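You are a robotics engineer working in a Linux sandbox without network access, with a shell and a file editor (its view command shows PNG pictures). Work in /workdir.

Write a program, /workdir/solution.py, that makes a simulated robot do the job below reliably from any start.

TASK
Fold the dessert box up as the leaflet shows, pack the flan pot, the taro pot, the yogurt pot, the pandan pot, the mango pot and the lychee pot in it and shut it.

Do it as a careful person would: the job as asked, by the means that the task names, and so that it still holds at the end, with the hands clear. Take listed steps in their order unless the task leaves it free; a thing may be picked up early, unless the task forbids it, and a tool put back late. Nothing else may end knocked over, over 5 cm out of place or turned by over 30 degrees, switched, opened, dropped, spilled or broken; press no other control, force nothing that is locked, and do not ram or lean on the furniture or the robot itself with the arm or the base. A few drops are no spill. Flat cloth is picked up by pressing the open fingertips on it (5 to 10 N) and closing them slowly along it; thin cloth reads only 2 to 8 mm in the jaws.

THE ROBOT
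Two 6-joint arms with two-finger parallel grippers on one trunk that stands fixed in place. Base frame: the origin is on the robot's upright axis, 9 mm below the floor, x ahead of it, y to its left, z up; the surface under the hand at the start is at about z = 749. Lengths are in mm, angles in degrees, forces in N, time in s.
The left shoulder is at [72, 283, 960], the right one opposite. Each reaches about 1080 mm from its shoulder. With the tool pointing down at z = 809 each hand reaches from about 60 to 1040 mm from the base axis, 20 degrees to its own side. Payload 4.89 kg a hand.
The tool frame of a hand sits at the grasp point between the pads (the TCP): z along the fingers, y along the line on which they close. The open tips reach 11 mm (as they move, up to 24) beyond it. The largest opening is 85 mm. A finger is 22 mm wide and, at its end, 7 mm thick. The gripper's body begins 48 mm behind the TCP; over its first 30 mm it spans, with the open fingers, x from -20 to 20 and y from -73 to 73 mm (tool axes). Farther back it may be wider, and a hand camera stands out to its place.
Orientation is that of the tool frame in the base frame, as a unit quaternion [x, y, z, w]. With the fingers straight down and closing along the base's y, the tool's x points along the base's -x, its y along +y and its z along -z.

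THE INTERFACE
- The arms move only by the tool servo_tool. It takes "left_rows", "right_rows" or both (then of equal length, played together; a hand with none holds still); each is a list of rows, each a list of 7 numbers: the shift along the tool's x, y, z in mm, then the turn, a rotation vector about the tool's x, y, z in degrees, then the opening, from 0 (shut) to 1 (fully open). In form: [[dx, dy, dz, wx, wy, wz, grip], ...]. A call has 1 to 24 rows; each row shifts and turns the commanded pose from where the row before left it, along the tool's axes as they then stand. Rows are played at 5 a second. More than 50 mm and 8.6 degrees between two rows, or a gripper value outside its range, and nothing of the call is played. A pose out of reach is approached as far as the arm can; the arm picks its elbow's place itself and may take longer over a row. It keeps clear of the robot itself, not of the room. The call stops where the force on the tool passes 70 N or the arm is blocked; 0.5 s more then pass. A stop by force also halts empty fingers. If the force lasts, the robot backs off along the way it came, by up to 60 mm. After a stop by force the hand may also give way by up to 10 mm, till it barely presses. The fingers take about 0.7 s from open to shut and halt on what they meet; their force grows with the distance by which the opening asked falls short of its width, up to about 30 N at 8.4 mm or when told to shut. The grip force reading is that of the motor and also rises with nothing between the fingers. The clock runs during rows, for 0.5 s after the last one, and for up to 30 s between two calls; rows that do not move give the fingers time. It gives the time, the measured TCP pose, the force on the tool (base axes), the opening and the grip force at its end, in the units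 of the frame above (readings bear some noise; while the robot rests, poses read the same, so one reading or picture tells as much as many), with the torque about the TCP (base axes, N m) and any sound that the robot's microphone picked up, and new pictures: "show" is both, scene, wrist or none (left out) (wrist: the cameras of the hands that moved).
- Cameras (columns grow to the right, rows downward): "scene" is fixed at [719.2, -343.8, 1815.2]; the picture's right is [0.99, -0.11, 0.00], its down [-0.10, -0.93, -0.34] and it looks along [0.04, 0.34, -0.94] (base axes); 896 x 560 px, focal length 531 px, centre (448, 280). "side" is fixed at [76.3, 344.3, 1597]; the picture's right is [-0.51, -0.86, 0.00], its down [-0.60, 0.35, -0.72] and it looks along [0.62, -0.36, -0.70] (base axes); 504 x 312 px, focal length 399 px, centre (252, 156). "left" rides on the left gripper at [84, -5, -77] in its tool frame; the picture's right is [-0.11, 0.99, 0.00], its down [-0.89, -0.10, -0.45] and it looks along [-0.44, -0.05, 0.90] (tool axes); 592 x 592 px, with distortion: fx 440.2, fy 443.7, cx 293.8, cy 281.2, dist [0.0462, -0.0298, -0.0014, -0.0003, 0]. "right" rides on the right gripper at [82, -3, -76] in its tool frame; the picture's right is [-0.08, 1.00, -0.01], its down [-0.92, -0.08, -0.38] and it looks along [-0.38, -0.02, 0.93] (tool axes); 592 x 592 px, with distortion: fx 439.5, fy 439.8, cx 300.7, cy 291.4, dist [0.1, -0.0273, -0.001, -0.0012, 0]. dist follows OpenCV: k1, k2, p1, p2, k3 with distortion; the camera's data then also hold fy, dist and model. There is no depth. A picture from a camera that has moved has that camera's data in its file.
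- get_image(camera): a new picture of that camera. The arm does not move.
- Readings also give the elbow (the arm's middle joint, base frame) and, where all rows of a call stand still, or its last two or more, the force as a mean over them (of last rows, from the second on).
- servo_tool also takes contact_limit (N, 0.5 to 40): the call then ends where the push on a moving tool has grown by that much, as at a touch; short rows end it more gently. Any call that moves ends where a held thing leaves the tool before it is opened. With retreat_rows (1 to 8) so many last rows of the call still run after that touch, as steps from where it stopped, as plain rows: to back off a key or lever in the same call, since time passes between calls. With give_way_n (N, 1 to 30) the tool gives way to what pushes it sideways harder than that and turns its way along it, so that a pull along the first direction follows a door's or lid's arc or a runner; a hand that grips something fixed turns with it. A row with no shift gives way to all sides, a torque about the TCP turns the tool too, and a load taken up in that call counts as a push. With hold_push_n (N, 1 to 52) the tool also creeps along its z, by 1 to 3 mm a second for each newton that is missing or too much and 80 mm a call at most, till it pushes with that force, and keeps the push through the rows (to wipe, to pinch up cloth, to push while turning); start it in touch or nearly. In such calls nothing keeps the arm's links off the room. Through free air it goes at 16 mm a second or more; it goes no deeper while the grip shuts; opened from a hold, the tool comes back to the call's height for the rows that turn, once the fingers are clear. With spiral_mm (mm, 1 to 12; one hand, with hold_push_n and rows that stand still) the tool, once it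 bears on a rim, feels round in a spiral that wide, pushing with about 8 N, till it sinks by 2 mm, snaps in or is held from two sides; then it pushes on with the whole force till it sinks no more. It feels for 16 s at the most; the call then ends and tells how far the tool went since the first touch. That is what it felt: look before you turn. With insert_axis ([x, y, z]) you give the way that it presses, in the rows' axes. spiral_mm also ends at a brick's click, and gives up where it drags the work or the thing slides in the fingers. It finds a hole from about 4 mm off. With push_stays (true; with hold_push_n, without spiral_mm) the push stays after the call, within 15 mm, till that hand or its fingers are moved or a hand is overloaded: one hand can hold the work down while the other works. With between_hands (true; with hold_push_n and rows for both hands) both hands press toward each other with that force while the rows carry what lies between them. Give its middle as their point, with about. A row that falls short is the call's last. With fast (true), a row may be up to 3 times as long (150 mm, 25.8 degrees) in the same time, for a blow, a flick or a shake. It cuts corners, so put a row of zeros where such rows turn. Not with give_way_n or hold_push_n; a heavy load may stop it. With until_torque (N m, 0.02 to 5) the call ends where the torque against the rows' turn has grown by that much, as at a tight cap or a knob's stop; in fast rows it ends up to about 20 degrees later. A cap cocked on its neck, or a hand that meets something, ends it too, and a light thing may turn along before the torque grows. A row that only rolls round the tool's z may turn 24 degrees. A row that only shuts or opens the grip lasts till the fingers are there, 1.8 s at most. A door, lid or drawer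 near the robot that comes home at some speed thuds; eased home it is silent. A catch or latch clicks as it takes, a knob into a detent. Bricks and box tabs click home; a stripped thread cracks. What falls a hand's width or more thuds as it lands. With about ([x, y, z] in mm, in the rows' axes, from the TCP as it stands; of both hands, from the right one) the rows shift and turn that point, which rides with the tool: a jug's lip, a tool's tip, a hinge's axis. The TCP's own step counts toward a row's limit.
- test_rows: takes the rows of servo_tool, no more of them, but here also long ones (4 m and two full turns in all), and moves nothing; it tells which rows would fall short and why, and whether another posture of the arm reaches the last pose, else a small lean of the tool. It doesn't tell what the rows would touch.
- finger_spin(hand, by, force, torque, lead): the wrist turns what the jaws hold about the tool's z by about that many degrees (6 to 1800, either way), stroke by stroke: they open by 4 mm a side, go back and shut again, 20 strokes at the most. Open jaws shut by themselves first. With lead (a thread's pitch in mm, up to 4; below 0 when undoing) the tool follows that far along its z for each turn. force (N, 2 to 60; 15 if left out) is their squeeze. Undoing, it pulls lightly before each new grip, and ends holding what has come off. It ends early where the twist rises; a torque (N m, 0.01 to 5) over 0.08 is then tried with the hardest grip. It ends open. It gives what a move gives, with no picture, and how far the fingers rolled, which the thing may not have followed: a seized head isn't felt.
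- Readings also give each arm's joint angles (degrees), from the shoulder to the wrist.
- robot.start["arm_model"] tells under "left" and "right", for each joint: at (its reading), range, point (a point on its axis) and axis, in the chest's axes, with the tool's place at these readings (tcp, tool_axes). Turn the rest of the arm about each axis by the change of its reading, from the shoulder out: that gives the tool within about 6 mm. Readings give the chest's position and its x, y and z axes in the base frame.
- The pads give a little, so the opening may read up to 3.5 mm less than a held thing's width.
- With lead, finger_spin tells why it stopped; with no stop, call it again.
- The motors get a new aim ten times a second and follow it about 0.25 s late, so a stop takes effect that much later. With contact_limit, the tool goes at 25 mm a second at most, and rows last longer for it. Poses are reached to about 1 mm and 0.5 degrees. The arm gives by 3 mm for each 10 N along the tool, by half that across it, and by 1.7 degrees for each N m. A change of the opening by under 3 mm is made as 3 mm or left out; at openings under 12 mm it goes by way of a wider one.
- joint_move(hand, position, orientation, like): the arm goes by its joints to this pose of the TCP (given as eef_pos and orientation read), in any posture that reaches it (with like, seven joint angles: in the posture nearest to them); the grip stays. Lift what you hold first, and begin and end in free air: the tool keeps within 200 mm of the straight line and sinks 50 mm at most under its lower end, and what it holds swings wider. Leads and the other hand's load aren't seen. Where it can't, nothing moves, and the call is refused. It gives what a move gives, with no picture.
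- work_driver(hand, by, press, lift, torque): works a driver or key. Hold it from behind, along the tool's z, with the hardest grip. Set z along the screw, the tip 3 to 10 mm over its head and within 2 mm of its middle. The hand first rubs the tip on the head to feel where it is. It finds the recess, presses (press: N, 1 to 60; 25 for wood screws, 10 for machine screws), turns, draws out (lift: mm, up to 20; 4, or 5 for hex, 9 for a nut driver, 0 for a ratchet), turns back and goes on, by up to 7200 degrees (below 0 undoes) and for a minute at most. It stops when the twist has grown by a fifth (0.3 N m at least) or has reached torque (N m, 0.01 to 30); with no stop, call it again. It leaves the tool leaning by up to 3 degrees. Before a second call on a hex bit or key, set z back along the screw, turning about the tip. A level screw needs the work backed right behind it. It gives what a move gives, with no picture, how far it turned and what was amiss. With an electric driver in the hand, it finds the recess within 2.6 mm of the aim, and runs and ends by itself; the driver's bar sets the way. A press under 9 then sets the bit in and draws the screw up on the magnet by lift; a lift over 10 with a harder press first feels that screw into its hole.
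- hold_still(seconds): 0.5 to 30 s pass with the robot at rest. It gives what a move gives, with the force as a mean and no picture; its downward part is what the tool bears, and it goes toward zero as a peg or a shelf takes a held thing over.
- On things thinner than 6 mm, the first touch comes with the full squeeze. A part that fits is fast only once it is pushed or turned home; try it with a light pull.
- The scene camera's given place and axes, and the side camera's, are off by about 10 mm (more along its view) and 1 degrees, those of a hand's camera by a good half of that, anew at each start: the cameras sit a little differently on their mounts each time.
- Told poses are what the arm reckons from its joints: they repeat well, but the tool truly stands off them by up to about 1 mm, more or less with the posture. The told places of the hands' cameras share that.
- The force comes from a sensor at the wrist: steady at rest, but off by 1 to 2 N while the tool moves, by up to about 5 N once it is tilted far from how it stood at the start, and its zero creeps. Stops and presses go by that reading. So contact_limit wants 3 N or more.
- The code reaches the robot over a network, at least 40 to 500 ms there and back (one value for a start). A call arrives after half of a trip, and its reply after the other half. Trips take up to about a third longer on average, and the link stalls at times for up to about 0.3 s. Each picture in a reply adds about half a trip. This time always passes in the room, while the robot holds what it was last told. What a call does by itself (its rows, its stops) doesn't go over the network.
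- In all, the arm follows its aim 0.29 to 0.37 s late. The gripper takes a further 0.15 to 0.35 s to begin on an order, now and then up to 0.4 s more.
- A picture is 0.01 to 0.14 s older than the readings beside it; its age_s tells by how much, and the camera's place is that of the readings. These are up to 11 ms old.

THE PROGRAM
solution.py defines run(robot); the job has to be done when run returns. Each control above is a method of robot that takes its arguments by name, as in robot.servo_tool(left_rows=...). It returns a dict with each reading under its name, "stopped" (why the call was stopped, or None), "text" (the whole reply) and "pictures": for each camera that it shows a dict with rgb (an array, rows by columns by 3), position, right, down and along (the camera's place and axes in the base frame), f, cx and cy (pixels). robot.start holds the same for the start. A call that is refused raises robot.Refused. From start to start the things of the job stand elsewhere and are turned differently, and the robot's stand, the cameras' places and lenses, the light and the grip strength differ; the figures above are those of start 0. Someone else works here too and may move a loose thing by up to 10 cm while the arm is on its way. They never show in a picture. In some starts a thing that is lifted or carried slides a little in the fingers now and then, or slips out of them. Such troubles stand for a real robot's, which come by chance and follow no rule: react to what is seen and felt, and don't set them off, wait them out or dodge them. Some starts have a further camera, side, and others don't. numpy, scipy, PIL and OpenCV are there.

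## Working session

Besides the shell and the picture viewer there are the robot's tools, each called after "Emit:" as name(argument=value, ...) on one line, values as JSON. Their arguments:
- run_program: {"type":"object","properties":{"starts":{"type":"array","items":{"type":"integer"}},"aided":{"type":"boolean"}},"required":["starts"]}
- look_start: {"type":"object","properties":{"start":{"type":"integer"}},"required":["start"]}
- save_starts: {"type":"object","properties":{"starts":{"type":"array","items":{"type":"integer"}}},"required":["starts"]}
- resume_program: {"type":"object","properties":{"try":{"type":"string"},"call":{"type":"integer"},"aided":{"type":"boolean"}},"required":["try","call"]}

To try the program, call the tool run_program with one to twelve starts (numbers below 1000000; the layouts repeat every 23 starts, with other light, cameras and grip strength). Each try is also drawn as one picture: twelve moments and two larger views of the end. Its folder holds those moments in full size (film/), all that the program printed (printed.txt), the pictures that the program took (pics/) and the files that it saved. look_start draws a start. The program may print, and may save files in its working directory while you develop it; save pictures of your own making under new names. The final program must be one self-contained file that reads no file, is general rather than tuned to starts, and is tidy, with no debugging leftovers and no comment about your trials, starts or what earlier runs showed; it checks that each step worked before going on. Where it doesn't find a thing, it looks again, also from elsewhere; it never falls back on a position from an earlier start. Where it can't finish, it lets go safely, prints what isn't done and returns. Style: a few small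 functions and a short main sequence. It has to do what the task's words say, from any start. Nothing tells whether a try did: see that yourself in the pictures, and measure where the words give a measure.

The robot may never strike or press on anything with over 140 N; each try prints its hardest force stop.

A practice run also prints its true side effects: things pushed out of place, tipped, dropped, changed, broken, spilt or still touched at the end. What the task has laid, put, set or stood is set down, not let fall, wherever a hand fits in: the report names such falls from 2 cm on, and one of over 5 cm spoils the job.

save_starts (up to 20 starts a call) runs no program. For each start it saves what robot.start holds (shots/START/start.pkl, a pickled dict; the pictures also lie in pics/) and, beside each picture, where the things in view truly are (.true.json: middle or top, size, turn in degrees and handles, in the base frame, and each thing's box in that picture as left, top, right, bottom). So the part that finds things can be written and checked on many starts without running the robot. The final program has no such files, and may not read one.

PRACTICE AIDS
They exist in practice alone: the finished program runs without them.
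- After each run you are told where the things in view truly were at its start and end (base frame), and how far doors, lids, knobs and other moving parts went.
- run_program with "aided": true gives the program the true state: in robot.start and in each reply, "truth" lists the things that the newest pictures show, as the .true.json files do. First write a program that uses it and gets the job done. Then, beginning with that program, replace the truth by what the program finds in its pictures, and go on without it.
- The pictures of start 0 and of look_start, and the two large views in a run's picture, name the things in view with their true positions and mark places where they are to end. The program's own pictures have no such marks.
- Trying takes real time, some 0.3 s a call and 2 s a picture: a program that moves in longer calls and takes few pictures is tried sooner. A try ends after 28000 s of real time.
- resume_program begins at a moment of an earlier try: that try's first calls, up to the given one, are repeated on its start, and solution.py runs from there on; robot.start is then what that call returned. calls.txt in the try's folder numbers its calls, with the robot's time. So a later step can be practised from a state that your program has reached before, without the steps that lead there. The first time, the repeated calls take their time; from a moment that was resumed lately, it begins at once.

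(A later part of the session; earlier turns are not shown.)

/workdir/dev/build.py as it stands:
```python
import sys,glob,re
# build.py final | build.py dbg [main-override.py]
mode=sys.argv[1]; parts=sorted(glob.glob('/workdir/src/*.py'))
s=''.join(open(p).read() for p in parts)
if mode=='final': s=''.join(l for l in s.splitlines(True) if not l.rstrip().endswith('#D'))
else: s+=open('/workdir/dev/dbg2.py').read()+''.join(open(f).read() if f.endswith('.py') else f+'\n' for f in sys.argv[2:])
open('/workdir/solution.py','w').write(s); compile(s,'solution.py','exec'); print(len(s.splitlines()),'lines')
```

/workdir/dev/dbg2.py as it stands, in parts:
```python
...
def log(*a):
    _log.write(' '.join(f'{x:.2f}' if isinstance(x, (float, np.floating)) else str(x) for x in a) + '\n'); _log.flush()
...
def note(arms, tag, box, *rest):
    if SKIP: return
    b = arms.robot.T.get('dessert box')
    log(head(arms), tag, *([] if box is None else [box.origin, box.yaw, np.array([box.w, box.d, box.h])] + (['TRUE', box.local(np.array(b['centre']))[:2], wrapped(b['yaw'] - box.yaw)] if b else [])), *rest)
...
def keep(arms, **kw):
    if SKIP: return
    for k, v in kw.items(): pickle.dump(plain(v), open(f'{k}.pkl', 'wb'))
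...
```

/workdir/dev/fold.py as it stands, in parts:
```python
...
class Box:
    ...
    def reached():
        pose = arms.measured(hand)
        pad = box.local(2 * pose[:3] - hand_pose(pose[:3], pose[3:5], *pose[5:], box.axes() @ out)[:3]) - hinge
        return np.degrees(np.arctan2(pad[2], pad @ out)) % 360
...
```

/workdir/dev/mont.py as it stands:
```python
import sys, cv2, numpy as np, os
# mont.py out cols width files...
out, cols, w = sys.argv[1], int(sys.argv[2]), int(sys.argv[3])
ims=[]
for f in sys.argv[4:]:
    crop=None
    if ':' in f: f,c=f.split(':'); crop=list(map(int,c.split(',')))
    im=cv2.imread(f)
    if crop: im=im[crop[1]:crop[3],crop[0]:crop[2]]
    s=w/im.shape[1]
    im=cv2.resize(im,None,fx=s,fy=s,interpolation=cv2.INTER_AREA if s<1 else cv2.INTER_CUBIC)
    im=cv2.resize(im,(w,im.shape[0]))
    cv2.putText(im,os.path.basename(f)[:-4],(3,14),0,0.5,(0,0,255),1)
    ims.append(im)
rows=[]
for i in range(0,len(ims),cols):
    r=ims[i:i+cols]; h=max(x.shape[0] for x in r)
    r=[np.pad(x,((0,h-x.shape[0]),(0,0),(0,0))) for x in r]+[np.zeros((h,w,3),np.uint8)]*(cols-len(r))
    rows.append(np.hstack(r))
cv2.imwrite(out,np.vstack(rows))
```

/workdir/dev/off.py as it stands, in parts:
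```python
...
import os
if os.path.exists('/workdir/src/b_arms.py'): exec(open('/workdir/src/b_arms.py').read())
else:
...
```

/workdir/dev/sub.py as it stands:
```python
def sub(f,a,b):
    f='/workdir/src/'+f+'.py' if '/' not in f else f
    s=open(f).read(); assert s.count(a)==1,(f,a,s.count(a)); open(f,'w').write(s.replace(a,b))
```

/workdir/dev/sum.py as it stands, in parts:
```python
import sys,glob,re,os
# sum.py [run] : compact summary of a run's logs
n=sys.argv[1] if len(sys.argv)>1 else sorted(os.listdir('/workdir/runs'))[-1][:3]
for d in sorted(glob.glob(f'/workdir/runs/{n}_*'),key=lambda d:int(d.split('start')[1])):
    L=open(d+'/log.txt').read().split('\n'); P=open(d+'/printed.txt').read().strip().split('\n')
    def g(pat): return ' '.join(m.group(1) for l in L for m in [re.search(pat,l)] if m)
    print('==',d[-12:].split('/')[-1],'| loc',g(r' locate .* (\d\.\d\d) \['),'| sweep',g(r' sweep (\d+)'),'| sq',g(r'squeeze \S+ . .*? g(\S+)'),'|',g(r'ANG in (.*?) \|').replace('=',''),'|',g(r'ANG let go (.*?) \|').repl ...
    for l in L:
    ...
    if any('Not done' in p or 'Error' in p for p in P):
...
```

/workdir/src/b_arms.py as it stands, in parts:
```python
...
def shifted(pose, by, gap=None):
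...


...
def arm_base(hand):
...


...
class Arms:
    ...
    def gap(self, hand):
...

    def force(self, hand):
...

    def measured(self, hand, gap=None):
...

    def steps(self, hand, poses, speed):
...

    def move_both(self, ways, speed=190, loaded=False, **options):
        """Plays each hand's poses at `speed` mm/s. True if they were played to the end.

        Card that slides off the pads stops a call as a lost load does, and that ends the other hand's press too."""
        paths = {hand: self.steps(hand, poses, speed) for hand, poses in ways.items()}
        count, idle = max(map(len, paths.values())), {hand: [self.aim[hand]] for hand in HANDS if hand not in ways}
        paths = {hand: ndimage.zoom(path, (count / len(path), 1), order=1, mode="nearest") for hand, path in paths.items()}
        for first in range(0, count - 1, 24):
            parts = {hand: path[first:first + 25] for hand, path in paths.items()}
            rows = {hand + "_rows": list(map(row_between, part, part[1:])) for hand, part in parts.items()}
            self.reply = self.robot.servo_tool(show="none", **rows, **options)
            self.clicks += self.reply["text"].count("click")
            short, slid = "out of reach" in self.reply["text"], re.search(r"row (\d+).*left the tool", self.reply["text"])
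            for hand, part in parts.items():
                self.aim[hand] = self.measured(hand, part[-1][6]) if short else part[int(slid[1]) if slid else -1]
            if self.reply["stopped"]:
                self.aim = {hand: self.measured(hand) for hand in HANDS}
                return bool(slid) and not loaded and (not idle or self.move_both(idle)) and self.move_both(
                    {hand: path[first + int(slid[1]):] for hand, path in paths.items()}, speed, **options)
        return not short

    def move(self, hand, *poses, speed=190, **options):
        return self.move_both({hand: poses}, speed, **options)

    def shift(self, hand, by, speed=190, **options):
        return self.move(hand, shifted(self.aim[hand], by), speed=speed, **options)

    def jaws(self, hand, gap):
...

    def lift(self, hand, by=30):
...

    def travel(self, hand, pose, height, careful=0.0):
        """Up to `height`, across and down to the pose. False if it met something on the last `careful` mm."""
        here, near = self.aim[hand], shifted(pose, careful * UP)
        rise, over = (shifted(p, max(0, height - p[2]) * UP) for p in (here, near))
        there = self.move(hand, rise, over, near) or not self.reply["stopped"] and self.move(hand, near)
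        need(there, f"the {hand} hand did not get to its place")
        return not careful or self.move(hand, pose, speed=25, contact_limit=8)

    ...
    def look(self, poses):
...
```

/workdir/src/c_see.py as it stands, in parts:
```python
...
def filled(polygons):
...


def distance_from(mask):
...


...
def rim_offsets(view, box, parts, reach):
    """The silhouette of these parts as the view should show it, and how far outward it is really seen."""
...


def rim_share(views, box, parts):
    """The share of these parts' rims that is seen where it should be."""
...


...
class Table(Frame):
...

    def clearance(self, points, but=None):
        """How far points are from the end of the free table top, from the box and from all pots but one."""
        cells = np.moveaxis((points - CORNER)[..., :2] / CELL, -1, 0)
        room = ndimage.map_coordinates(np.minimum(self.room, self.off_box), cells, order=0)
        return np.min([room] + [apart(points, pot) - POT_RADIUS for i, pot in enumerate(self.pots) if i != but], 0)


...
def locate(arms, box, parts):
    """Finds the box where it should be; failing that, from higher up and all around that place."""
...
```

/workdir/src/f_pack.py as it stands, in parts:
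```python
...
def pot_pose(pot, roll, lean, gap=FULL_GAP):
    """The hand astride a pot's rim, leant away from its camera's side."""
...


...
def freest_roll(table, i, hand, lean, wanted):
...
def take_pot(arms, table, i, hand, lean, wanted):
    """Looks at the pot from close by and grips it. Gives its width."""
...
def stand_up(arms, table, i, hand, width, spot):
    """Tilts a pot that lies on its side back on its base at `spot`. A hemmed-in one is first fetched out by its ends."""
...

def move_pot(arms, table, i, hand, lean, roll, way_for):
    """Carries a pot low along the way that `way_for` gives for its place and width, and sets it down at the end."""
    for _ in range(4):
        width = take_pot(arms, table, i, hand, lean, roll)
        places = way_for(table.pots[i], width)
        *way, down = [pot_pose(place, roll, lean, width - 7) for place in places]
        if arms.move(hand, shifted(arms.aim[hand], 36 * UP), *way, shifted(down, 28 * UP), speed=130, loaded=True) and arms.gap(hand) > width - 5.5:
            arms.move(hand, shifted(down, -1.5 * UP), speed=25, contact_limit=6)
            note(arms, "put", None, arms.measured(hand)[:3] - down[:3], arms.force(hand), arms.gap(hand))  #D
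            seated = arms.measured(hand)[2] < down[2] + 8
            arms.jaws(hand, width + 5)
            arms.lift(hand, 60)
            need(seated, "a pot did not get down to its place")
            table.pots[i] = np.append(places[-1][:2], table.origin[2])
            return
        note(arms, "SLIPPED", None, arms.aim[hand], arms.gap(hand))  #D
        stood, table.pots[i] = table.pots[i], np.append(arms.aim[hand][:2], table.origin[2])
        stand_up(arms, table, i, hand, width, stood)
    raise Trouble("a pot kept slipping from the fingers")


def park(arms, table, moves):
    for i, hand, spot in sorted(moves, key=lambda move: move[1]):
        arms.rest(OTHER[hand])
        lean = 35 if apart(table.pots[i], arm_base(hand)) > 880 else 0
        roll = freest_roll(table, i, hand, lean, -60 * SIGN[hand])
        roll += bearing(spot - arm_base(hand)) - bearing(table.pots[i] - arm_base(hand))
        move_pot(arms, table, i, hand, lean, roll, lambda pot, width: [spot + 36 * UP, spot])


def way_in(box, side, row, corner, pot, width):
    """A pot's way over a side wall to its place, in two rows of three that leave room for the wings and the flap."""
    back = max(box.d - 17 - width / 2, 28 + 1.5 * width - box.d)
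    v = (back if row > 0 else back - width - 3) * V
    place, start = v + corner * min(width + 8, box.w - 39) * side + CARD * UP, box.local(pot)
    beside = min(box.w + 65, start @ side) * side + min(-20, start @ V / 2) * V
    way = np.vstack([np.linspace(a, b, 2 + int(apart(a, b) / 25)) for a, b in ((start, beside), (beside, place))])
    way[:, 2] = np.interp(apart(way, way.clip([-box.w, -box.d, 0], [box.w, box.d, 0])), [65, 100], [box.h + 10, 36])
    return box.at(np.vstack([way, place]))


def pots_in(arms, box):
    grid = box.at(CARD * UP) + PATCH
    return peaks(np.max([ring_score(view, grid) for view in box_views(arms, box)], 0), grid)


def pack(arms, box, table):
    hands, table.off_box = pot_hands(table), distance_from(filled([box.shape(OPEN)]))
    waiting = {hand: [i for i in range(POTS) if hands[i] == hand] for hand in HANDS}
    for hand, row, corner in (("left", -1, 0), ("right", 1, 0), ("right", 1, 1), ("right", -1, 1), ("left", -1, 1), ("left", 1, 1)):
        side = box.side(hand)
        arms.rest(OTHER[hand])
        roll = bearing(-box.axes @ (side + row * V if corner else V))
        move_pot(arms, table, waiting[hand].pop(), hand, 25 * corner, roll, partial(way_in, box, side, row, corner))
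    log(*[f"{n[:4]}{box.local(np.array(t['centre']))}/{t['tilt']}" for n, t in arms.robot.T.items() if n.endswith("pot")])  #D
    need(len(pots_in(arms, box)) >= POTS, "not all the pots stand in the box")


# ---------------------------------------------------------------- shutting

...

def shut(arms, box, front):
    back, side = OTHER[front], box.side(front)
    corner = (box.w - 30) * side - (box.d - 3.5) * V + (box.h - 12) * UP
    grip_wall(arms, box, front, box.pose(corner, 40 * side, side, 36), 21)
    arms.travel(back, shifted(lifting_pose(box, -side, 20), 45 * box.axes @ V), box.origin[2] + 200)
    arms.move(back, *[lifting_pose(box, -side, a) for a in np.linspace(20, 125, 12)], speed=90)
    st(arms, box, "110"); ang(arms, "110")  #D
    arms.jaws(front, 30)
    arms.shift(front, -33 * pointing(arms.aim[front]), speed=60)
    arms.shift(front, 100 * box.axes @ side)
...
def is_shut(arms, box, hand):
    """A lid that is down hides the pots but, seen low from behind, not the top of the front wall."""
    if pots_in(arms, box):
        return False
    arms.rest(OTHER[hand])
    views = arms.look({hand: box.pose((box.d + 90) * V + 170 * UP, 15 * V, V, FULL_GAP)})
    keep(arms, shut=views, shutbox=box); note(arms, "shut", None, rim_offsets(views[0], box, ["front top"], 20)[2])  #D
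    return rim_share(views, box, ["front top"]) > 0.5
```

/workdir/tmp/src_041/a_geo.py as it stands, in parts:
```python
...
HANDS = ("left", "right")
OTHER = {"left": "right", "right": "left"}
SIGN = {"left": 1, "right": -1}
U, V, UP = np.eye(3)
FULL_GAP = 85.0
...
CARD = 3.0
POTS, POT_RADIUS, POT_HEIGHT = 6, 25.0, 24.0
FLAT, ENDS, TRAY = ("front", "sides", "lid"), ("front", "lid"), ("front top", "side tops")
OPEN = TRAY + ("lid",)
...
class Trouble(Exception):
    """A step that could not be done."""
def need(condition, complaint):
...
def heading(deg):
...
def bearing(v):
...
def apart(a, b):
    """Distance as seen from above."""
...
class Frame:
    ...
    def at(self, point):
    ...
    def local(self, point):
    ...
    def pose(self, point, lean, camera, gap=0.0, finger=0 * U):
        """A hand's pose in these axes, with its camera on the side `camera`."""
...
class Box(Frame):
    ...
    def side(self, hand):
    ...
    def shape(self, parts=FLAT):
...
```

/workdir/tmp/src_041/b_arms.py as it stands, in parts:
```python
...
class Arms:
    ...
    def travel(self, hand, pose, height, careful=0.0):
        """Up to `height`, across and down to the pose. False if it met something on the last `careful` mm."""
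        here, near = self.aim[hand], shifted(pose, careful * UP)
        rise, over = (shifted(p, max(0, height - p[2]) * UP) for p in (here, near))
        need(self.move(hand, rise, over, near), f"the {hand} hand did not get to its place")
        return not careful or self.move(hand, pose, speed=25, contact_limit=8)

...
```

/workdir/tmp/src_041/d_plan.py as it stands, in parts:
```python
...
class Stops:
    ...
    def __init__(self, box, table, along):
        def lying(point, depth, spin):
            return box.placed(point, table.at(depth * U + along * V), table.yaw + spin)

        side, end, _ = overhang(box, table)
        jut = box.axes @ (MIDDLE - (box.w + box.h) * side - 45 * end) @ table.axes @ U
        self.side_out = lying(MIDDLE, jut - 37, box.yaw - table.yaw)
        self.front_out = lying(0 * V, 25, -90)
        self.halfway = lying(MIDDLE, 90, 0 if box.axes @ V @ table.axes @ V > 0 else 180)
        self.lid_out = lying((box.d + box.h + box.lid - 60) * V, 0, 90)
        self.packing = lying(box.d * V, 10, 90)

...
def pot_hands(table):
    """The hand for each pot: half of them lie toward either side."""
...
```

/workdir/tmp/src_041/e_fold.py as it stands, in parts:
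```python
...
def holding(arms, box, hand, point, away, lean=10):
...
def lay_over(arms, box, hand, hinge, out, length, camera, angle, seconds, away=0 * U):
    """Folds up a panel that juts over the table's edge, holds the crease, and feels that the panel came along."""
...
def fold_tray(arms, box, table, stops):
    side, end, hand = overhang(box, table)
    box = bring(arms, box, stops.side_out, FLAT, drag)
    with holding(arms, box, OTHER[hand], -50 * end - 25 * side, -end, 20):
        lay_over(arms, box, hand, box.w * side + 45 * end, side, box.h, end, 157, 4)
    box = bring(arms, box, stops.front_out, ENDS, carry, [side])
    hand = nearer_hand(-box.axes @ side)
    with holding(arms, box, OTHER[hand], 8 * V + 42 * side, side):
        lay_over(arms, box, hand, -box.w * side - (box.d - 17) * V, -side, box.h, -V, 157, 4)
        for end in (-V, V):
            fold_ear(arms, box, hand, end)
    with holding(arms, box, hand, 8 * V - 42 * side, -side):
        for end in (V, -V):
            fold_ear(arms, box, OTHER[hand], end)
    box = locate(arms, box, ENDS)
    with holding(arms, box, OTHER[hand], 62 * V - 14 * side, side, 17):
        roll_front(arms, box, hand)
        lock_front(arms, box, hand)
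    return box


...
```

```bash
cd /workdir; python3 dev/sum.py 045
```

```text
== 045_start19 | loc 0.94 0.85 0.94 0.94 0.74 1.00 1.00 1.00 1.00 | sweep 162 156 92 90 168 167 95 | sq 9.2 | bw88 fw90 iw89 l78 lf107 rbe90 rfe90 wt90 | bw88 fw90 iw89 l94 lf86 rbe90 rfe90 wt90
      >>#98 right hand out of reach, approached as far as the arm can: row 19 (row 19: the arm would meet the other arm; short by 37.0 mm and 2.0 degrees)
      #402 t1020 ANG in bw=88 fw=90 iw=89 l=78 lf=107 rbe=90 rfe=90 wt=90 | [698. 108. 743.  83.   0.]
      #404 t1025 close r [ 0.2 47.2 51.1] e[ 0.2 -0.2  0.3] F[-0.7  0.6  2.1] g68.8
      #406 t1025 ANG close bw=88 fw=90 iw=89 lbe=90 l=94 lf=86 rbe=90 wt=90 | [701. 107. 743.  82.   0.]
      #410 t1031 ANG let go bw=88 fw=90 iw=89 l=94 lf=86 rbe=90 rfe=90 wt=90 | [701. 107. 743.  82.   0.]
      #415 t1040 locate [701.4 108.4 742. ] 82.54 [94.5 79.6 56.8] TRUE [-1.5  0.2] -0.54 1.00 [ 0.5 -3.   0. ]
      #421 t1052 shut [2.7 2.7 3.3 2.7 3.3 2.7 2.7 2.7 2.7 3.3 3.3 2.7 2.7 2.7 2.7 2.7 2.7 2.7 2.7 2.7 3.3 3.3]
      
Not done: shut the lid (the lid did not stay down).
== 045_start55 | loc 0.99 0.87 0.87 0.88 1.00 1.00 1.00 1.00 | sweep 159 159 93 91 161 165 93 | sq 9.1 | bw88 fw90 iw91 lfe90 l77 lf109 rbe91 wt88 | bw88 fw90 iw91 lbe91 l94 lf85 rbe91 wt88
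   #36 t81 pot missed 0 [1062.   254.   738.3] 85.10
== 045_start56 | loc 1.00 0.99 1.00 1.00 0.94 1.00 1.00 1.00 1.00 | sweep 163 162 91 90 168 166 94 | sq 9.2 | bw90 fw90 iw91 lfe90 l78 lf107 rbe90 wt88 | bw88 fw90 iw91 lfe90 l94 lf86 rbe90 wt88
== 045_start57 | loc 0.96 0.98 0.91 0.91 0.99 0.78 0.82 0.78 0.92 | sweep 158 158 91 90 165 167 94 | sq 9.2 | bw87 fw90 iw89 lfe90 l77 lf107 rbe91 wt90 | bw88 fw90 iw89 lfe90 l94 lf86 rbe90 wt90
== 045_start58 | loc 0.94 0.97 0.97 0.83 1.00 1.00 1.00 1.00 | sweep 162 162 91 91 170 168 93 | sq 9.2 | bw88 fw89 iw92 lbe90 lfe90 l78 lf109 wt87 | bw88 fw89 iw92 lbe90 lfe90 l95 lf85 wt87
== 045_start60 | loc 0.78 0.75 | sweep  | sq  |  | 
      >>#88 right hand out of reach, approached as far as the arm can: row 15 (row 15: the arm would meet the other arm; short by 19.0 mm and 1.0 degrees)
      >>#89 right hand out of reach, approached as far as the arm can: row 1 (row 1: the arm would meet the other arm; short by 28.0 mm and 1.0 degrees)
      #74 t141 locate [765.5 -34.1 731.7] 142.60 [104.2  74.   53.4] TRUE [0.4 0.3] 0.40 0.78 [-17.3   5.6   0. ]
      #83 t158 locate [755.7 -16.4 731.7] 142.96 [104.2  74.   53.4] TRUE [0.2 0.9] 0.04 0.75 [ 1.6 -1.5  0. ]
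      #87 t168 hold l [-25.6 -50.1   4.7] e[-0.6 -0.1 15.2] F[ 4.6  4.5 30.6] g42.0
         >>#88 right hand out of reach, approached as far as the arm can: row 15 (row 15: the arm would meet the other arm; short by 19.0 mm and 1.0 degrees)
         >>#89 right hand out of reach, approached as far as the arm can: row 1 (row 1: the arm would meet the other arm; short by 28.0 mm and 1.0 degrees)
         >>#91 stopped in row 4 (left hand): the held thing left the tool; the commanded pose is now the measured one
      
Not done: fold the box, pack the pots, shut the lid (the right hand did not get to its place).
== 045_start62 | loc 1.00 1.00 0.81 1.00 0.86 0.82 | sweep 162 162 92 90 168 166 93 | sq 9.2 |  | 
      #323 t782 took 3 r [ 735.1 -514. ] 2.27 roll 125 w 45.32 42.20 20.60
      #325 t790 put [0.5 0.5 0.2] [ 1.5 -0.5  0.6] 42.20
      #334 t809 took 1 l [889.4 204.6] 0.76 roll 215 w 45.53 43.20 20.70
      #336 t816 put [-0.3  0.3 -0.9] [ 2.3 -0.8  2. ] 43.20
      #344 t832 took 0 l [781.2 187.9] 0.24 roll 305 w 45.59 43.20 20.50
      #346 t837 put [-0.4 -1.3 29.1] [ 1.  -2.6  1.1] 43.20
      
Not done: pack the pots, shut the lid (a pot did not get down to its place).
== 045_start63 | loc 0.96 1.00 1.00 0.99 1.00 1.00 1.00 1.00 | sweep 162 156 91 90 160 166 93 | sq 12.4 9.2 | bw87 fw90 iw93 lbe90 l77 lf108 rfe90 wt86 | bw88 fw90 iw93 lbe90 l94 lf85 rbe90 wt86
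== 045_start64 | loc 0.87 0.85 0.86 0.87 1.00 1.00 1.00 1.00 | sweep 163 162 91 91 169 167 93 | sq 9.4 | bw87 fw89 iw89 lbe91 l79 lf105 rbe91 wt90 | bw88 fw89 iw89 lbe90 l95 lf85 rbe90 wt90
   #338 t789 pot missed 2 [842.  210.  739.8] 85.30
== 045_start66 | loc 1.00 0.94 0.94 0.92 0.98 0.96 0.94 0.98 | sweep 156 156 92 90 167 166 94 | sq 9.1 | bw86 fw90 iw92 lbe89 l78 lf107 rbe90 wt87 | bw88 fw90 iw92 lbe90 l95 lf85 rbe90 wt87
   #63 t117 pot missed 2 [ 882.  -276.   746.2] 85.10
== 045_start67 | loc 0.95 1.00 1.00 0.99 1.00 1.00 1.00 1.00 | sweep 162 162 92 90 169 169 94 | sq 41.6 | bw87 fw90 iw92 lbe89 lfe90 l80 lf108 wt88 | bw88 fw90 iw92 lbe90 lfe90 l95 lf85 wt88
== 045_start68 | loc 0.96 0.87 0.90 1.00 1.00 1.00 | sweep 161 158 92 91 168 168 93 | sq 42.1 |  | 
   #285 t716 pot missed 3 [964.  308.  731.7] 83.30
      >>#346 left hand out of reach, approached as far as the arm can: row 9 (row 9: joint 3 at its end (1 is at the shoulder); short by 2.0 mm and 5.0 degrees)
      #335 t832 took 2 l [715.5 369.7] 0.87 roll 225 w 50.62 51.30 23.50
      #337 t840 put [ 0.2 -0.4  0.3] [-0.4  1.7  3.2] 51.30
      #345 t855 took 0 l [908.1 387.9] 0.92 roll 275 w 50.62 48.30 14.50
         >>#346 left hand out of reach, approached as far as the arm can: row 9 (row 9: joint 3 at its end (1 is at the shoulder); short by 2.0 mm and 5.0 degrees)
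      #348 t861 put [144.5 268.1  -3.2] [0.8 0.  0.9] 48.30
      flan[ 57.7 -21.7  16.3]/0 taro[-56.5  30.9  16.3]/0 yogu[ -1.3 -23.   16.3]/0 pand[ 328.6 -107.9   13.3]/0 mang[-58.3 -23.2  16.3]/0 lych[-0.5 32.1 16.3]/0
      
Not done: pack the pots, shut the lid (not all the pots stand in the box).
```

```bash
cd /workdir && grep -E "ANG|fine|put|locate" runs/045_start62/log.txt | cut -c1-170 | tail -36; for d in runs/04[15]_*; do echo -n "$d "; grep "ANG released" $d/log.txt | tail -3 | grep -o -E "[lr]be=[0-9]+" | sort -u | tr '\n' ' '; grep fine $d/log.txt | grep -o -E "\[ *[0-9. ]+\] TRUE"; done
```

```text
#42 t83 put [ 0.3  0.2 -1.7] [ 1.  -0.6  0.4] 43.60
#52 t104 put [ 0.1  0.4 -0.1] [ 2.7 -0.3  1.1] 42.90
#63 t127 put [-0.1  0.1 -0.7] [ 0.2 -0.1  1.1] 43.60
#73 t146 locate [704.6 -49.8 732.9] 200.19 [90.4 80.3 53.3] TRUE [0.6 0. ] -0.19 1.00 [-3.6  5.   0. ]
#83 t175 ANG folded rbe=-76 rfe=-76 rs=160 | [ 706.  -50.  734. -160.    0.]
#87 t186 ANG released rbe=-42 rfe=-42 rs=94 | [ 707.  -50.  734. -160.    0.]
#102 t223 locate [607.3 -79.  732.9] -100.16 [90.4 80.3 53.3] TRUE [ 1.  -0.1] 0.16 1.00 [0.7 0.3 0. ]
#112 t249 ANG folded lfe=-76 ls=160 rbe=-42 rs=90 | [ 608.  -80.  734. -100.    0.]
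#116 t260 ANG released lfe=-35 ls=94 rbe=-42 rfe=-42 rs=90 | [ 609.  -80.  734. -100.    0.]
#123 t278 ANG released fw=-1 lfe=94 ls=85 rbe=-42 rs=90 | [ 610.  -80.  734. -100.    0.]
#130 t294 ANG released fw=-1 lbe=92 ls=86 rbe=-42 rfe=-42 rs=90 | [ 610.  -80.  734. -100.    0.]
#146 t335 ANG released fw=-1 lbe=92 lfe=94 ls=86 rbe=101 rs=86 | [ 610.  -80.  734. -100.    0.]
#153 t351 ANG released fw=-1 lbe=92 lfe=94 ls=86 rfe=92 | [619. -80. 734. -96.   0.]
#161 t368 locate [617.1 -79.4 732.9] -95.96 [90.4 80.3 53.3] TRUE [ 0.6 -0. ] -0.04 0.81 [-1.4  9.7  0. ]
#169 t395 ANG folded fw=86 iw=6 lbe=92 lfe=94 ls=86 rbe=101 wt=7 | [618. -80. 734. -96.   0.]
#173 t402 ANG released fw=48 iw=1 lbe=92 lfe=94 ls=86 rbe=101 wt=1 | [618. -80. 734. -96.   0.]
#177 t412 ANG over fw=91 iw=12 lbe=92 lfe=94 ls=87 rbe=101 wt=71 | [619. -80. 734. -96.   0.]
#185 t424 ANG squeeze fw=90 iw=106 lbe=92 lfe=90 ls=91 rbe=101 wt=75 | [617. -80. 734. -96.   0.]
#189 t433 ANG press fw=90 iw=90 lbe=92 lfe=90 ls=91 rbe=101 wt=90 | [618. -80. 734. -96.   0.]
#211 t489 locate [ 801.8 -114.2  732.9] 80.00 [90.4 80.3 53.3] TRUE [-0.8 -0.3] 0.00 1.00 [-0.9  0.8  0. ]
#219 t515 ANG folded bw=81 fw=90 iw=90 lbe=92 lfe=90 ls=91 lf=2 wt=90 | [ 803. -115.  734.   80.    0.]
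#223 t526 ANG released bw=43 fw=90 iw=90 lbe=92 lfe=90 ls=90 lf=1 wt=90 | [ 803. -115.  734.   80.    0.]
#231 t540 locate [ 803.1 -115.4  732.9] 79.99 [90.4 80.3 53.3] TRUE [0.4 0.1] 0.01 0.86 [-1.  -1.5  0. ]
#240 t566 ANG folded bw=31 lbe=91 llw=168 lf=1 rbe=100 rs=90 | [ 791. -113.  775.   80.   31.]
#244 t578 ANG released bw=31 lbe=91 llw=98 lf=1 rbe=100 rs=90 | [ 791. -113.  775.   80.   31.]
#254 t610 ANG folded bw=31 lbe=91 llw=98 ls=90 lf=1 rbe=100 rlw=166 | [ 792. -113.  775.   80.   31.]
#258 t622 ANG released bw=31 lbe=91 llw=98 ls=90 lf=1 rbe=100 rlw=98 | [ 792. -113.  775.   80.   31.]
#261 t633 ANG folded bw=31 lbe=91 llw=98 ls=90 lf=94 rbe=100 rlw=98 | [ 792. -113.  775.   80.   31.]
#265 t642 ANG released bw=31 lbe=91 llw=98 ls=90 lf=54 rbe=100 rlw=98 | [ 792. -113.  775.   80.   31.]
#283 t690 locate [671.7 -92.3 732.9] 79.90 [90.4 80.3 53.3] TRUE [ 0.3 -0.2] 0.10 0.82 [-2.4 -0.8  0. ]
#293 t714 put [-1.1  0.6  0.9] [ 0.  -0.3  0.9] 43.90
#304 t741 put [-0.   0.  -0.2] [ 0.3 -0.8  1.8] 45.50
#315 t766 put [0.1 0.  1.2] [ 1.8 -0.4  0.2] 43.20
#325 t790 put [0.5 0.5 0.2] [ 1.5 -0.5  0.6] 42.20
#336 t816 put [-0.3  0.3 -0.9] [ 2.3 -0.8  2. ] 43.20
#346 t837 put [-0.4 -1.3 29.1] [ 1.  -2.6  1.1] 43.20
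runs/041_start1 lbe=91 rbe=93 [102.   73.5  55.7] TRUE
runs/041_start13 lbe=90 rbe=94 [98.5 78.2 51.3] TRUE
runs/041_start15 lbe=93 rbe=91 [101.4  78.4  52.9] TRUE
runs/041_start19 [94.5 79.6 56.8] TRUE
runs/041_start2 lbe=90 rbe=93 [106.1  79.9  58.2] TRUE
runs/041_start4 lbe=92 rbe=92 [103.   76.6  51.2] TRUE
runs/041_start7 lbe=91 rbe=91 [106.   80.3  50.8] TRUE
runs/041_start8 lbe=90 rbe=92 [102.7  77.6  59.8] TRUE
runs/045_start19 lbe=94 rbe=92 [94.5 79.6 56.8] TRUE
runs/045_start55 lbe=95 rbe=95 [103.1  78.9  60.7] TRUE
runs/045_start56 lbe=93 rbe=90 [99.6 79.4 53.6] TRUE
runs/045_start57 lbe=92 rbe=92 [98.4 80.4 59.4] TRUE
runs/045_start58 lbe=94 rbe=93 [102.1  75.2  50.2] TRUE
runs/045_start60 [104.2  74.   53.4] TRUE
runs/045_start62 lbe=91 rbe=100 [90.4 80.3 53.3] TRUE
runs/045_start63 lbe=92 rbe=90 [103.3  71.7  55.8] TRUE
runs/045_start64 lbe=93 rbe=93 [97.4 77.1 51.3] TRUE
runs/045_start66 lbe=93 rbe=93 [97.5 71.9 57.2] TRUE
runs/045_start67 lbe=93 rbe=93 [97.9 74.7 52.2] TRUE
runs/045_start68 lbe=94 rbe=92 [97.4 72.6 54.7] TRUE
```

```bash
cd /workdir && ls runs/045_start62/pics | grep png | tail -5; ls runs/045_start62/film; python3 dev/mont.py tmp/m.png 2 620 runs/045_start62/film.png:0,600,640,1000 runs/045_start62/film/11*.png
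```

```text
346_right.png
357_right.png
368_right.png
380_left.png
390_left.png
00_0s.png
01_27s.png
02_71s.png
03_97s.png
04_146s.png
05_186s.png
06_271s.png
07_346s.png
08_489s.png
09_607s.png
10_790s.png
11_852s.png
```

View /workdir/tmp/m.png

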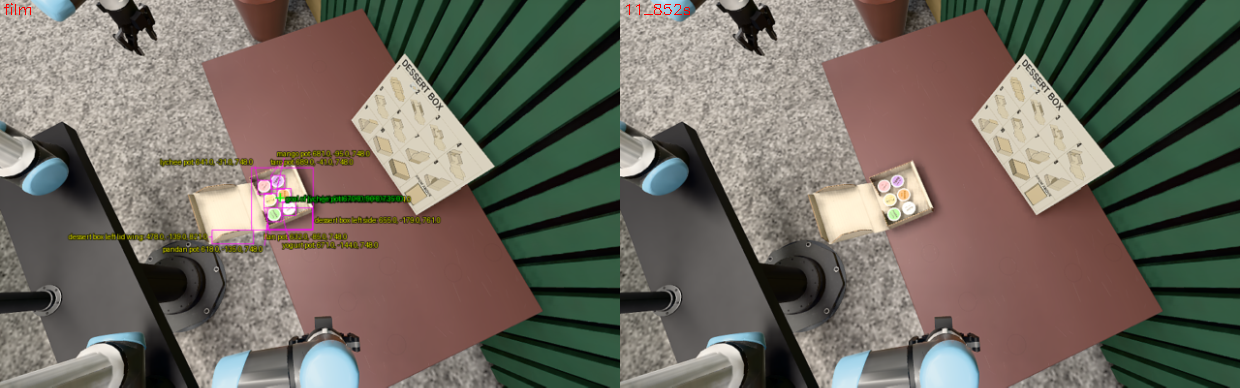

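```bash
cd /workdir && python3 - <<'E'
exec(open('dev/sub.py').read())
s=open('src/b_arms.py').read()
a=s.index('    def move_both('); b=s.index('    def move(self')
s=s[:a]+'''    def move_both(self, ways, speed=190, loaded=False, **options):
        """Plays each hand's poses at `speed` mm/s, passing over those out of reach. True if the last was reached.

        Card that slides off the pads stops a call as a lost load does, and that ends the other hand's press too."""
        paths = {hand: self.steps(hand, poses, speed) for hand, poses in ways.items()}
        count, idle = max(map(len, paths.values())), {hand: [self.aim[hand]] for hand in HANDS if hand not in ways}
        paths = {hand: ndimage.zoom(path, (count / len(path), 1), order=1, mode="nearest") for hand, path in paths.items()}
        for first in range(0, count - 1, 24):
            parts = {hand: path[first:first + 25] for hand, path in paths.items()}
            rows = {hand + "_rows": list(map(row_between, part, part[1:])) for hand, part in parts.items()}
            self.reply = self.robot.servo_tool(show="none", **rows, **options)
            self.clicks += self.reply["text"].count("click")
            short, slid = (re.search(rf"row (\\d+).*{why}", self.reply["text"]) for why in ("short by", "left the tool"))
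            row = int((short or slid)[1]) if short or slid else -1
            for hand, part in parts.items():
                self.aim[hand] = self.measured(hand, part[row][6]) if short else part[row]
            rest = {hand: path[first + row + bool(short):] for hand, path in paths.items()}
            if self.reply["stopped"]:
                self.aim = {hand: self.measured(hand) for hand in HANDS}
                return bool(slid) and not loaded and (not idle or self.move_both(idle)) and self.move_both(rest, speed, **options)
            if short:
                return first + row < count - 1 and self.move_both(rest, speed, loaded, **options)
        return True

'''+s[b:]
open('src/b_arms.py','w').write(s)
E
grep -h "out of reach" runs/*/log.txt | sed -E 's/.*>>#[0-9]+ //' | sed -E 's/[0-9]+(\.[0-9]+)?/N/g' | sort | uniq -c | sort -rn | head -20
```

```text
     12 left hand out of reach, approached as far as the arm can: row N (row N: joint N at its end (N is at the shoulder); short by N mm and N degrees)
      4 right hand out of reach, approached as far as the arm can: row N (row N: the arm would meet the other arm; short by N mm and N degrees)
      4 left hand out of reach, approached as far as the arm can: row N (row N: the arm would meet the other arm; short by N mm and N degrees)
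      2 right hand out of reach, approached as far as the arm can: row N (row N: joint N at its end (N is at the shoulder); short by N mm and N degrees)
      2    >> left hand out of reach, approached as far as the arm can: row N (row N: joint N at its end (N is at the shoulder); short by N mm and N degrees)
```

```bash
cd /workdir && sed -n '344,350p' runs/045_start68/calls.txt; sed -n '86,90p' runs/045_start60/calls.txt; grep -h "out of reach" runs/0[34]*/log.txt | cut -c1-220 | head -20; sed -n '101,105p' runs/043_start18/calls.txt
```

```text
344 853.0 s servo_tool
345 854.7 s servo_tool
346 857.4 s servo_tool
347 859.8 s servo_tool
348 861.1 s servo_tool
349 862.8 s servo_tool
350 864.8 s servo_tool
86 166.6 s servo_tool
87 168.5 s servo_tool
88 172.2 s servo_tool
89 174.6 s servo_tool
90 176.1 s servo_tool
   >>#13 left hand out of reach, approached as far as the arm can: row 10 (row 10: joint 3 at its end (1 is at the shoulder); short by 44.0 mm and 3.0 degrees)
   >>#17 left hand out of reach, approached as far as the arm can: row 22 (row 22: joint 3 at its end (1 is at the shoulder); short by 6.0 mm and 2.0 degrees)
   >>#18 left hand out of reach, approached as far as the arm can: row 1 (row 1: joint 3 at its end (1 is at the shoulder); short by 14.0 mm and 5.0 degrees)
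   >>#18 left hand out of reach, approached as far as the arm can: row 3 (row 3: joint 3 at its end (1 is at the shoulder); short by 6.0 mm and 2.0 degrees)
   >>#18 left hand out of reach, approached as far as the arm can: row 2 (row 2: joint 3 at its end (1 is at the shoulder); short by 5.0 mm and 2.0 degrees)
   >>#101 right hand out of reach, approached as far as the arm can: row 18 (row 18: the arm would meet the other arm; short by 17.0 mm and 1.0 degrees)
   >>#46 left hand out of reach, approached as far as the arm can: row 12 (row 12: joint 3 at its end (1 is at the shoulder); short by 8.0 mm and 3.0 degrees)
   >>#47 left hand out of reach, approached as far as the arm can: row 1 (row 1: joint 3 at its end (1 is at the shoulder); short by 7.0 mm and 3.0 degrees)
   >>#49 left hand out of reach, approached as far as the arm can: row 2 (row 2: joint 3 at its end (1 is at the shoulder); short by 13.0 mm and 0.0 degrees)
   >>#102 right hand out of reach, approached as far as the arm can: row 12 (row 12: joint 6 at its end (1 is at the shoulder); short by 3.0 mm and 4.0 degrees)
   >>#103 right hand out of reach, approached as far as the arm can: row 11 (row 11: joint 6 at its end (1 is at the shoulder); short by 5.0 mm and 2.0 degrees)
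   >>#98 right hand out of reach, approached as far as the arm can: row 19 (row 19: the arm would meet the other arm; short by 37.0 mm and 2.0 degrees)
   >>#88 right hand out of reach, approached as far as the arm can: row 15 (row 15: the arm would meet the other arm; short by 19.0 mm and 1.0 degrees)
   >>#89 right hand out of reach, approached as far as the arm can: row 1 (row 1: the arm would meet the other arm; short by 28.0 mm and 1.0 degrees)
   >>#346 left hand out of reach, approached as far as the arm can: row 9 (row 9: joint 3 at its end (1 is at the shoulder); short by 2.0 mm and 5.0 degrees)
101 179.2 s servo_tool
102 182.2 s servo_tool
103 185.2 s servo_tool
104 186.6 s servo_tool
105 188.7 s servo_tool
```

```bash
cd /workdir && python3 - <<'E'
exec(open('dev/sub.py').read())
sub('b_arms','''        there = self.move(hand, rise, over, near) or not self.reply["stopped"] and self.move(hand, near)
        need(there, f"the {hand} hand did not get to its place")
''','''        need(self.move(hand, rise, over, near), f"the {hand} hand did not get to its place")
''')
sub('d_plan','(box.w + box.h) * side - 45 * end)','(box.w + box.h) * side - 10 * end)')
sub('e_fold','''    with holding(arms, box, OTHER[hand], -50 * end - 25 * side, -end, 20):
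        lay_over(arms, box, hand, box.w * side + 45 * end, side, box.h, end, 157, 4)
''','''    with holding(arms, box, hand, (box.d - 24) * end - 45 * side, end, 22):
        lay_over(arms, box, OTHER[hand], box.w * side + 10 * end, side, box.h, -end, 157, 4)
''')
s=open('src/f_pack.py').read()
a=s.index('def move_pot('); b=s.index('def park(')
s=s[:a]+'''def set_down(arms, hand, down):
    """Lowers a pot. Where a finger grazes the card on the way, it edges aside and presses a little harder."""
    for limit in (6, 12, 18):
        arms.move(hand, shifted(down, -1.5 * UP), speed=25, contact_limit=limit)
        note(arms, "put", None, arms.measured(hand)[:3] - down[:3], arms.force(hand), arms.gap(hand), arms.reply["stopped"])  #D
        if arms.measured(hand)[2] < down[2] + 6:
            return True
        down = shifted(down, 2.5 * heading(down[5]))
        arms.shift(hand, 2.5 * heading(down[5]) + 2 * UP)
        note(arms, "RETRY put", None)  #D
    return False


def move_pot(arms, table, i, hand, lean, roll, way_for):
    """Carries a pot low along the way that `way_for` gives for its place and width, and sets it down at the end."""
    for _ in range(4):
        width = take_pot(arms, table, i, hand, lean, roll)
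        start, stood, places = arms.aim[hand], table.pots[i], way_for(table.pots[i], width)
        *way, down = [shifted(start, 36 * UP)] + [pot_pose(place, roll, lean, width - 7) for place in places]
        there = arms.move(hand, *way, shifted(down, 28 * UP), speed=130, loaded=True)
        if arms.gap(hand) > width - 5.5:
            placed = there and set_down(arms, hand, down)
            if not placed:
                note(arms, "RETRY back", None)  #D
                arms.travel(hand, start, way[-1][2], 25)
            arms.jaws(hand, width + 5)
            arms.lift(hand, 60)
            if placed:
                table.pots[i] = np.append(places[-1][:2], table.origin[2])
                return
        else:
            note(arms, "SLIPPED", None, arms.aim[hand], arms.gap(hand))  #D
            table.pots[i] = np.append(arms.aim[hand][:2], table.origin[2])
            stand_up(arms, table, i, hand, width, stood)
    raise Trouble("a pot could not be brought to its place")


'''+s[b:]
a=s.index('def way_in('); b=s.index('def pots_in(')
s=s[:a]+'''def way_in(box, side, row, corner, pot, width):
    """A pot's way over a wall to its place, in two rows of three that leave room for the wings and the flap."""
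    foremost = 28 + 1.5 * width - box.d
    back = max(foremost, (foremost + box.d - 17 - width / 2) / 2)
    place = (back if row > 0 else back - width - 3) * V + corner * min(width + 8, box.w - 39) * side
    start = box.local(pot)
    if abs(start[0]) > box.w + 100:
        start[1] = 0
    rising = [start.clip([-box.w - off, -box.d - off, z], [box.w + off, -20, z]) for off, z in ((100, 36), (65, box.h + 10))]
    return box.at(np.array([*rising, place + (box.h + 10) * UP, place + CARD * UP]))


'''+s[b:]
open('src/f_pack.py','w').write(s)
sub('f_pack','''    views = arms.look({hand: box.pose((box.d + 90) * V + 170 * UP, 15 * V, V, FULL_GAP)})
    keep(arms, shut=views, shutbox=box); note(arms, "shut", None, rim_offsets(views[0], box, ["front top"], 20)[2])  #D
    return rim_share(views, box, ["front top"]) > 0.5
''','''    view, = arms.look({hand: box.pose((box.d + 90) * V + 170 * UP, 15 * V, V, FULL_GAP)})
    keep(arms, shut=[view], shutbox=box); note(arms, "shut", None, rim_offsets(view, box, ["front top"], 15)[2])  #D
    return np.mean(abs(rim_offsets(view, box, ["front top"], 15)[2]) < 7) > 0.5
''')
E
grep -h " shut \[" runs/04[15]_*/log.txt | cut -c1-150; grep -h " took " runs/04*/log.txt | awk '{print $(NF-2)-$(NF-1)}' | sort -n | awk '{a[NR]=$1} END{print NR, a[1],a[5],a[int(NR/2)],a[NR-10],a[NR-4],a[NR-1],a[NR]}'
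```

```text
#385 t945 shut [-0.7 -0.7 -0.7 -0.7 -0.7 -0.7 -0.7 -0.7 -0.7 -0.7 -0.7 -0.7 -0.7 -0.7 -0.7 -0.7 -0.7 -0.7 -0.7 -0.7 -0.7  0. ]
#407 t883 shut [ 0.   0.   0.   0.   0.   0.   0.   0.   0.   0.   0.7  0.   0.   0.   0.  -0.7  0.   0.  -0.7 -0.7  0.   0. ]
#386 t907 shut [-0.7 -0.7 -0.7 -0.7 -0.7 -0.7 -0.7 -0.7 -0.7 -0.7  0.  -1.3 -0.7 -1.3 -0.7 -0.7 -1.3 -1.3 -1.3 -1.3 -1.3 -1.3]
#422 t955 shut [-0.7 -0.7 -0.7 -0.7 -0.7 -0.7 -0.7 -0.7  0.   0.   0.  -0.7 -0.7 -1.3 -1.3 -0.7 -0.7 -0.7 -0.7 -0.7  nan  nan]
#410 t891 shut [ 0.   0.   0.   0.   0.   0.   0.   0.   0.   0.   0.7  0.   0.   0.  -0.7  0.  -0.7 -0.7 -0.7 -0.7 -0.7  0. ]
#429 t932 shut [0.7 0.7 0.7 0.7 0.7 0.7 0.7 0.7 0.7 0.7 0.7 0.7 0.7 0.  0.7 0.7 0.7 0.7 0.7 0.7 0.7 0.7]
#384 t857 shut [2.  2.  2.  1.3 1.3 1.3 1.3 1.3 1.3 2.  2.  1.3 1.3 1.3 2.  1.3 1.3 1.3 2.  1.3 1.3 nan]
#421 t1052 shut [2.7 2.7 3.3 2.7 3.3 2.7 2.7 2.7 2.7 3.3 3.3 2.7 2.7 2.7 2.7 2.7 2.7 2.7 2.7 2.7 3.3 3.3]
#401 t1009 shut [0.7 0.7 0.7 0.7 0.7 0.7 0.7 0.7 1.3 1.3 1.3 0.7 0.7 0.7 0.7 0.7 0.7 0.7 0.7 0.7 0.7 nan]
#398 t891 shut [-0.7 -0.7 -0.7  0.   0.  -0.7 -0.7 -0.7  0.   0.   0.   0.   0.   0.  -0.7 -0.7  0.   0.  -0.7 -0.7 -0.7  0. ]
#400 t961 shut [-0.7 -0.7 -0.7  0.   0.  -0.7 -0.7  0.   0.   0.   0.  -0.7 -0.7 -0.7 -0.7 -0.7 -0.7 -1.3 -0.7 -0.7 -1.3 -0.7]
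#388 t906 shut [1.3 0.7 0.7 0.7 1.3 1.3 1.3 1.3 1.3 1.3 nan 1.3 1.3 1.3 1.3 1.3 0.7 1.3 1.3 1.3 2.  2. ]
#404 t862 shut [0.  0.  0.  0.7 0.  0.  0.  0.7 0.7 0.7 0.7 0.  0.7 0.  0.  0.  0.  0.  0.  0.  0.  0. ]
#409 t917 shut [1.3 1.3 0.7 1.3 1.3 0.7 0.7 0.7 0.7 1.3 1.3 1.3 1.3 1.3 1.3 1.3 1.3 1.3 1.3 1.3 1.3 2. ]
#406 t975 shut [0.7 0.7 0.7 0.7 0.7 1.3 1.3 0.7 1.3 1.3 nan 0.7 0.7 0.7 0.7 0.7 0.7 0.7 0.  0.7 0.7 0.7]
#377 t849 shut [-0.7  0.   0.  -0.7 -0.7 -0.7 -0.7 -0.7  0.   0.   0.   0.   0.   0.   0.   0.   0.   0.   0.   0.   0.   0.7]
228 -0.82 -0.61 1.77 2.96 3.12 3.42 3.44
```

```bash
cd /workdir && python3 - <<'E'
exec(open('dev/sub.py').read())
s=open('src/f_pack.py').read()
a=s.index('def move_pot('); b=s.index('def way_in(')
s=s[:a]+'''def move_pot(arms, table, i, hand, lean, roll, way_for):
    """Carries a pot low along the way that `way_for` gives for its place and width. True if it stands at the end of it."""
    arms.rest(OTHER[hand])
    width = take_pot(arms, table, i, hand, lean, roll)
    start, stood, places = arms.aim[hand], table.pots[i], way_for(table.pots[i], width)
    *way, down = [shifted(start, 36 * UP)] + [pot_pose(place, roll, lean, width - 7) for place in places]
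    there = arms.move(hand, *way, shifted(down, 28 * UP), speed=130, loaded=True)
    if arms.gap(hand) < width - 5.5:
        note(arms, "SLIPPED", None, arms.aim[hand], arms.gap(hand))  #D
        table.pots[i] = table.under(arms.aim[hand])
        stand_up(arms, table, i, hand, width, stood)
        return False
    placed = there and set_down(arms, hand, down)
    if placed:
        table.pots[i] = table.under(places[-1])
    else:
        note(arms, "RETRY back", None)  #D
        arms.travel(hand, start, way[-1][2], 25)
    arms.jaws(hand, width + 5)
    arms.lift(hand, 60)
    return placed


def park(arms, table, moves):
    for i, hand, spot in sorted(moves, key=lambda move: move[1]):
        lean = 35 if apart(table.pots[i], arm_base(hand)) > 880 else 0
        roll = freest_roll(table, i, hand, lean, -60 * SIGN[hand])
        roll += bearing(spot - arm_base(hand)) - bearing(table.pots[i] - arm_base(hand))
        tries = (move_pot(arms, table, i, hand, lean, roll, lambda *_: [spot + 36 * UP, spot]) for _ in range(4))
        need(any(tries), "a pot could not be moved out of the way")


'''+s[b:]
a=s.index('def pack('); b=s.index('# ---------------------------------------------------------------- shutting')
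s=s[:a]+'''def pack_pot(arms, box, table, i, hand, row, corner):
    for _ in range(4):
        table.off_box, side = distance_from(filled([box.shape(OPEN)])), box.side(hand)
        roll = bearing(-box.axes @ (side + row * V if corner else V))
        if move_pot(arms, table, i, hand, 25 * corner, roll, partial(way_in, box, side, row, corner)):
            return box
        box = locate(arms, box, TRAY)
    raise Trouble("a pot could not be put in the box")


def pack(arms, box, table):
    hands = pot_hands(table)
    waiting = {hand: [i for i in range(POTS) if hands[i] == hand] for hand in HANDS}
    for hand, row, corner in (("left", -1, 0), ("right", 1, 0), ("right", 1, 1), ("right", -1, 1), ("left", -1, 1), ("left", 1, 1)):
        box = pack_pot(arms, box, table, waiting[hand].pop(), hand, row, corner)
    log(*[f"{n[:4]}{box.local(np.array(t['centre']))}/{t['tilt']}" for n, t in arms.robot.T.items() if n.endswith("pot")])  #D
    need(len(pots_in(arms, box)) >= POTS, "not all the pots stand in the box")
    return locate(arms, box, TRAY)


'''+s[b:]
s=s.replace('def shut(arms, box, front):\n','def close_lid(arms, box, front):\n    """The hand at the front holds the box and then tucks the flap in, while the other brings the lid down."""\n')
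s+='''

def shut(arms, box, hand):
    for _ in range(2):
        close_lid(arms, box, hand)
        box = locate(arms, box, TRAY)
        if is_shut(arms, box, hand):
            return
        note(arms, "RETRY shut", None)  #D
    raise Trouble("the lid did not stay down")
'''
open('src/f_pack.py','w').write(s)
sub('c_see','''    def clearance(''','''    def under(self, point):
        return np.append(point[:2], self.origin[2])

    def clearance(''')
sub('g_main','''        pack(arms, box, table)
        to_do.pop(0)
        hand = min(HANDS, key=stops.far_strain)
        shut(arms, locate(arms, box, TRAY), hand)
        need(is_shut(arms, locate(arms, box, TRAY), hand), "the lid did not stay down")
''','''        box = pack(arms, box, table)
        to_do.pop(0)
        shut(arms, box, min(HANDS, key=stops.far_strain))
''')
E
sed -i 's/squeeze \\S+ . .\*? g(\\S+)/squeeze .*g(\\d\\.\\d|1\\d\\.\\d)\\b/' dev/sum.py; grep -o "squeeze[^)]*)" dev/sum.py; python3 dev/build.py dbg
```

```text
squeeze .*g(\d\.\d|1\d\.\d)
1242 lines
```

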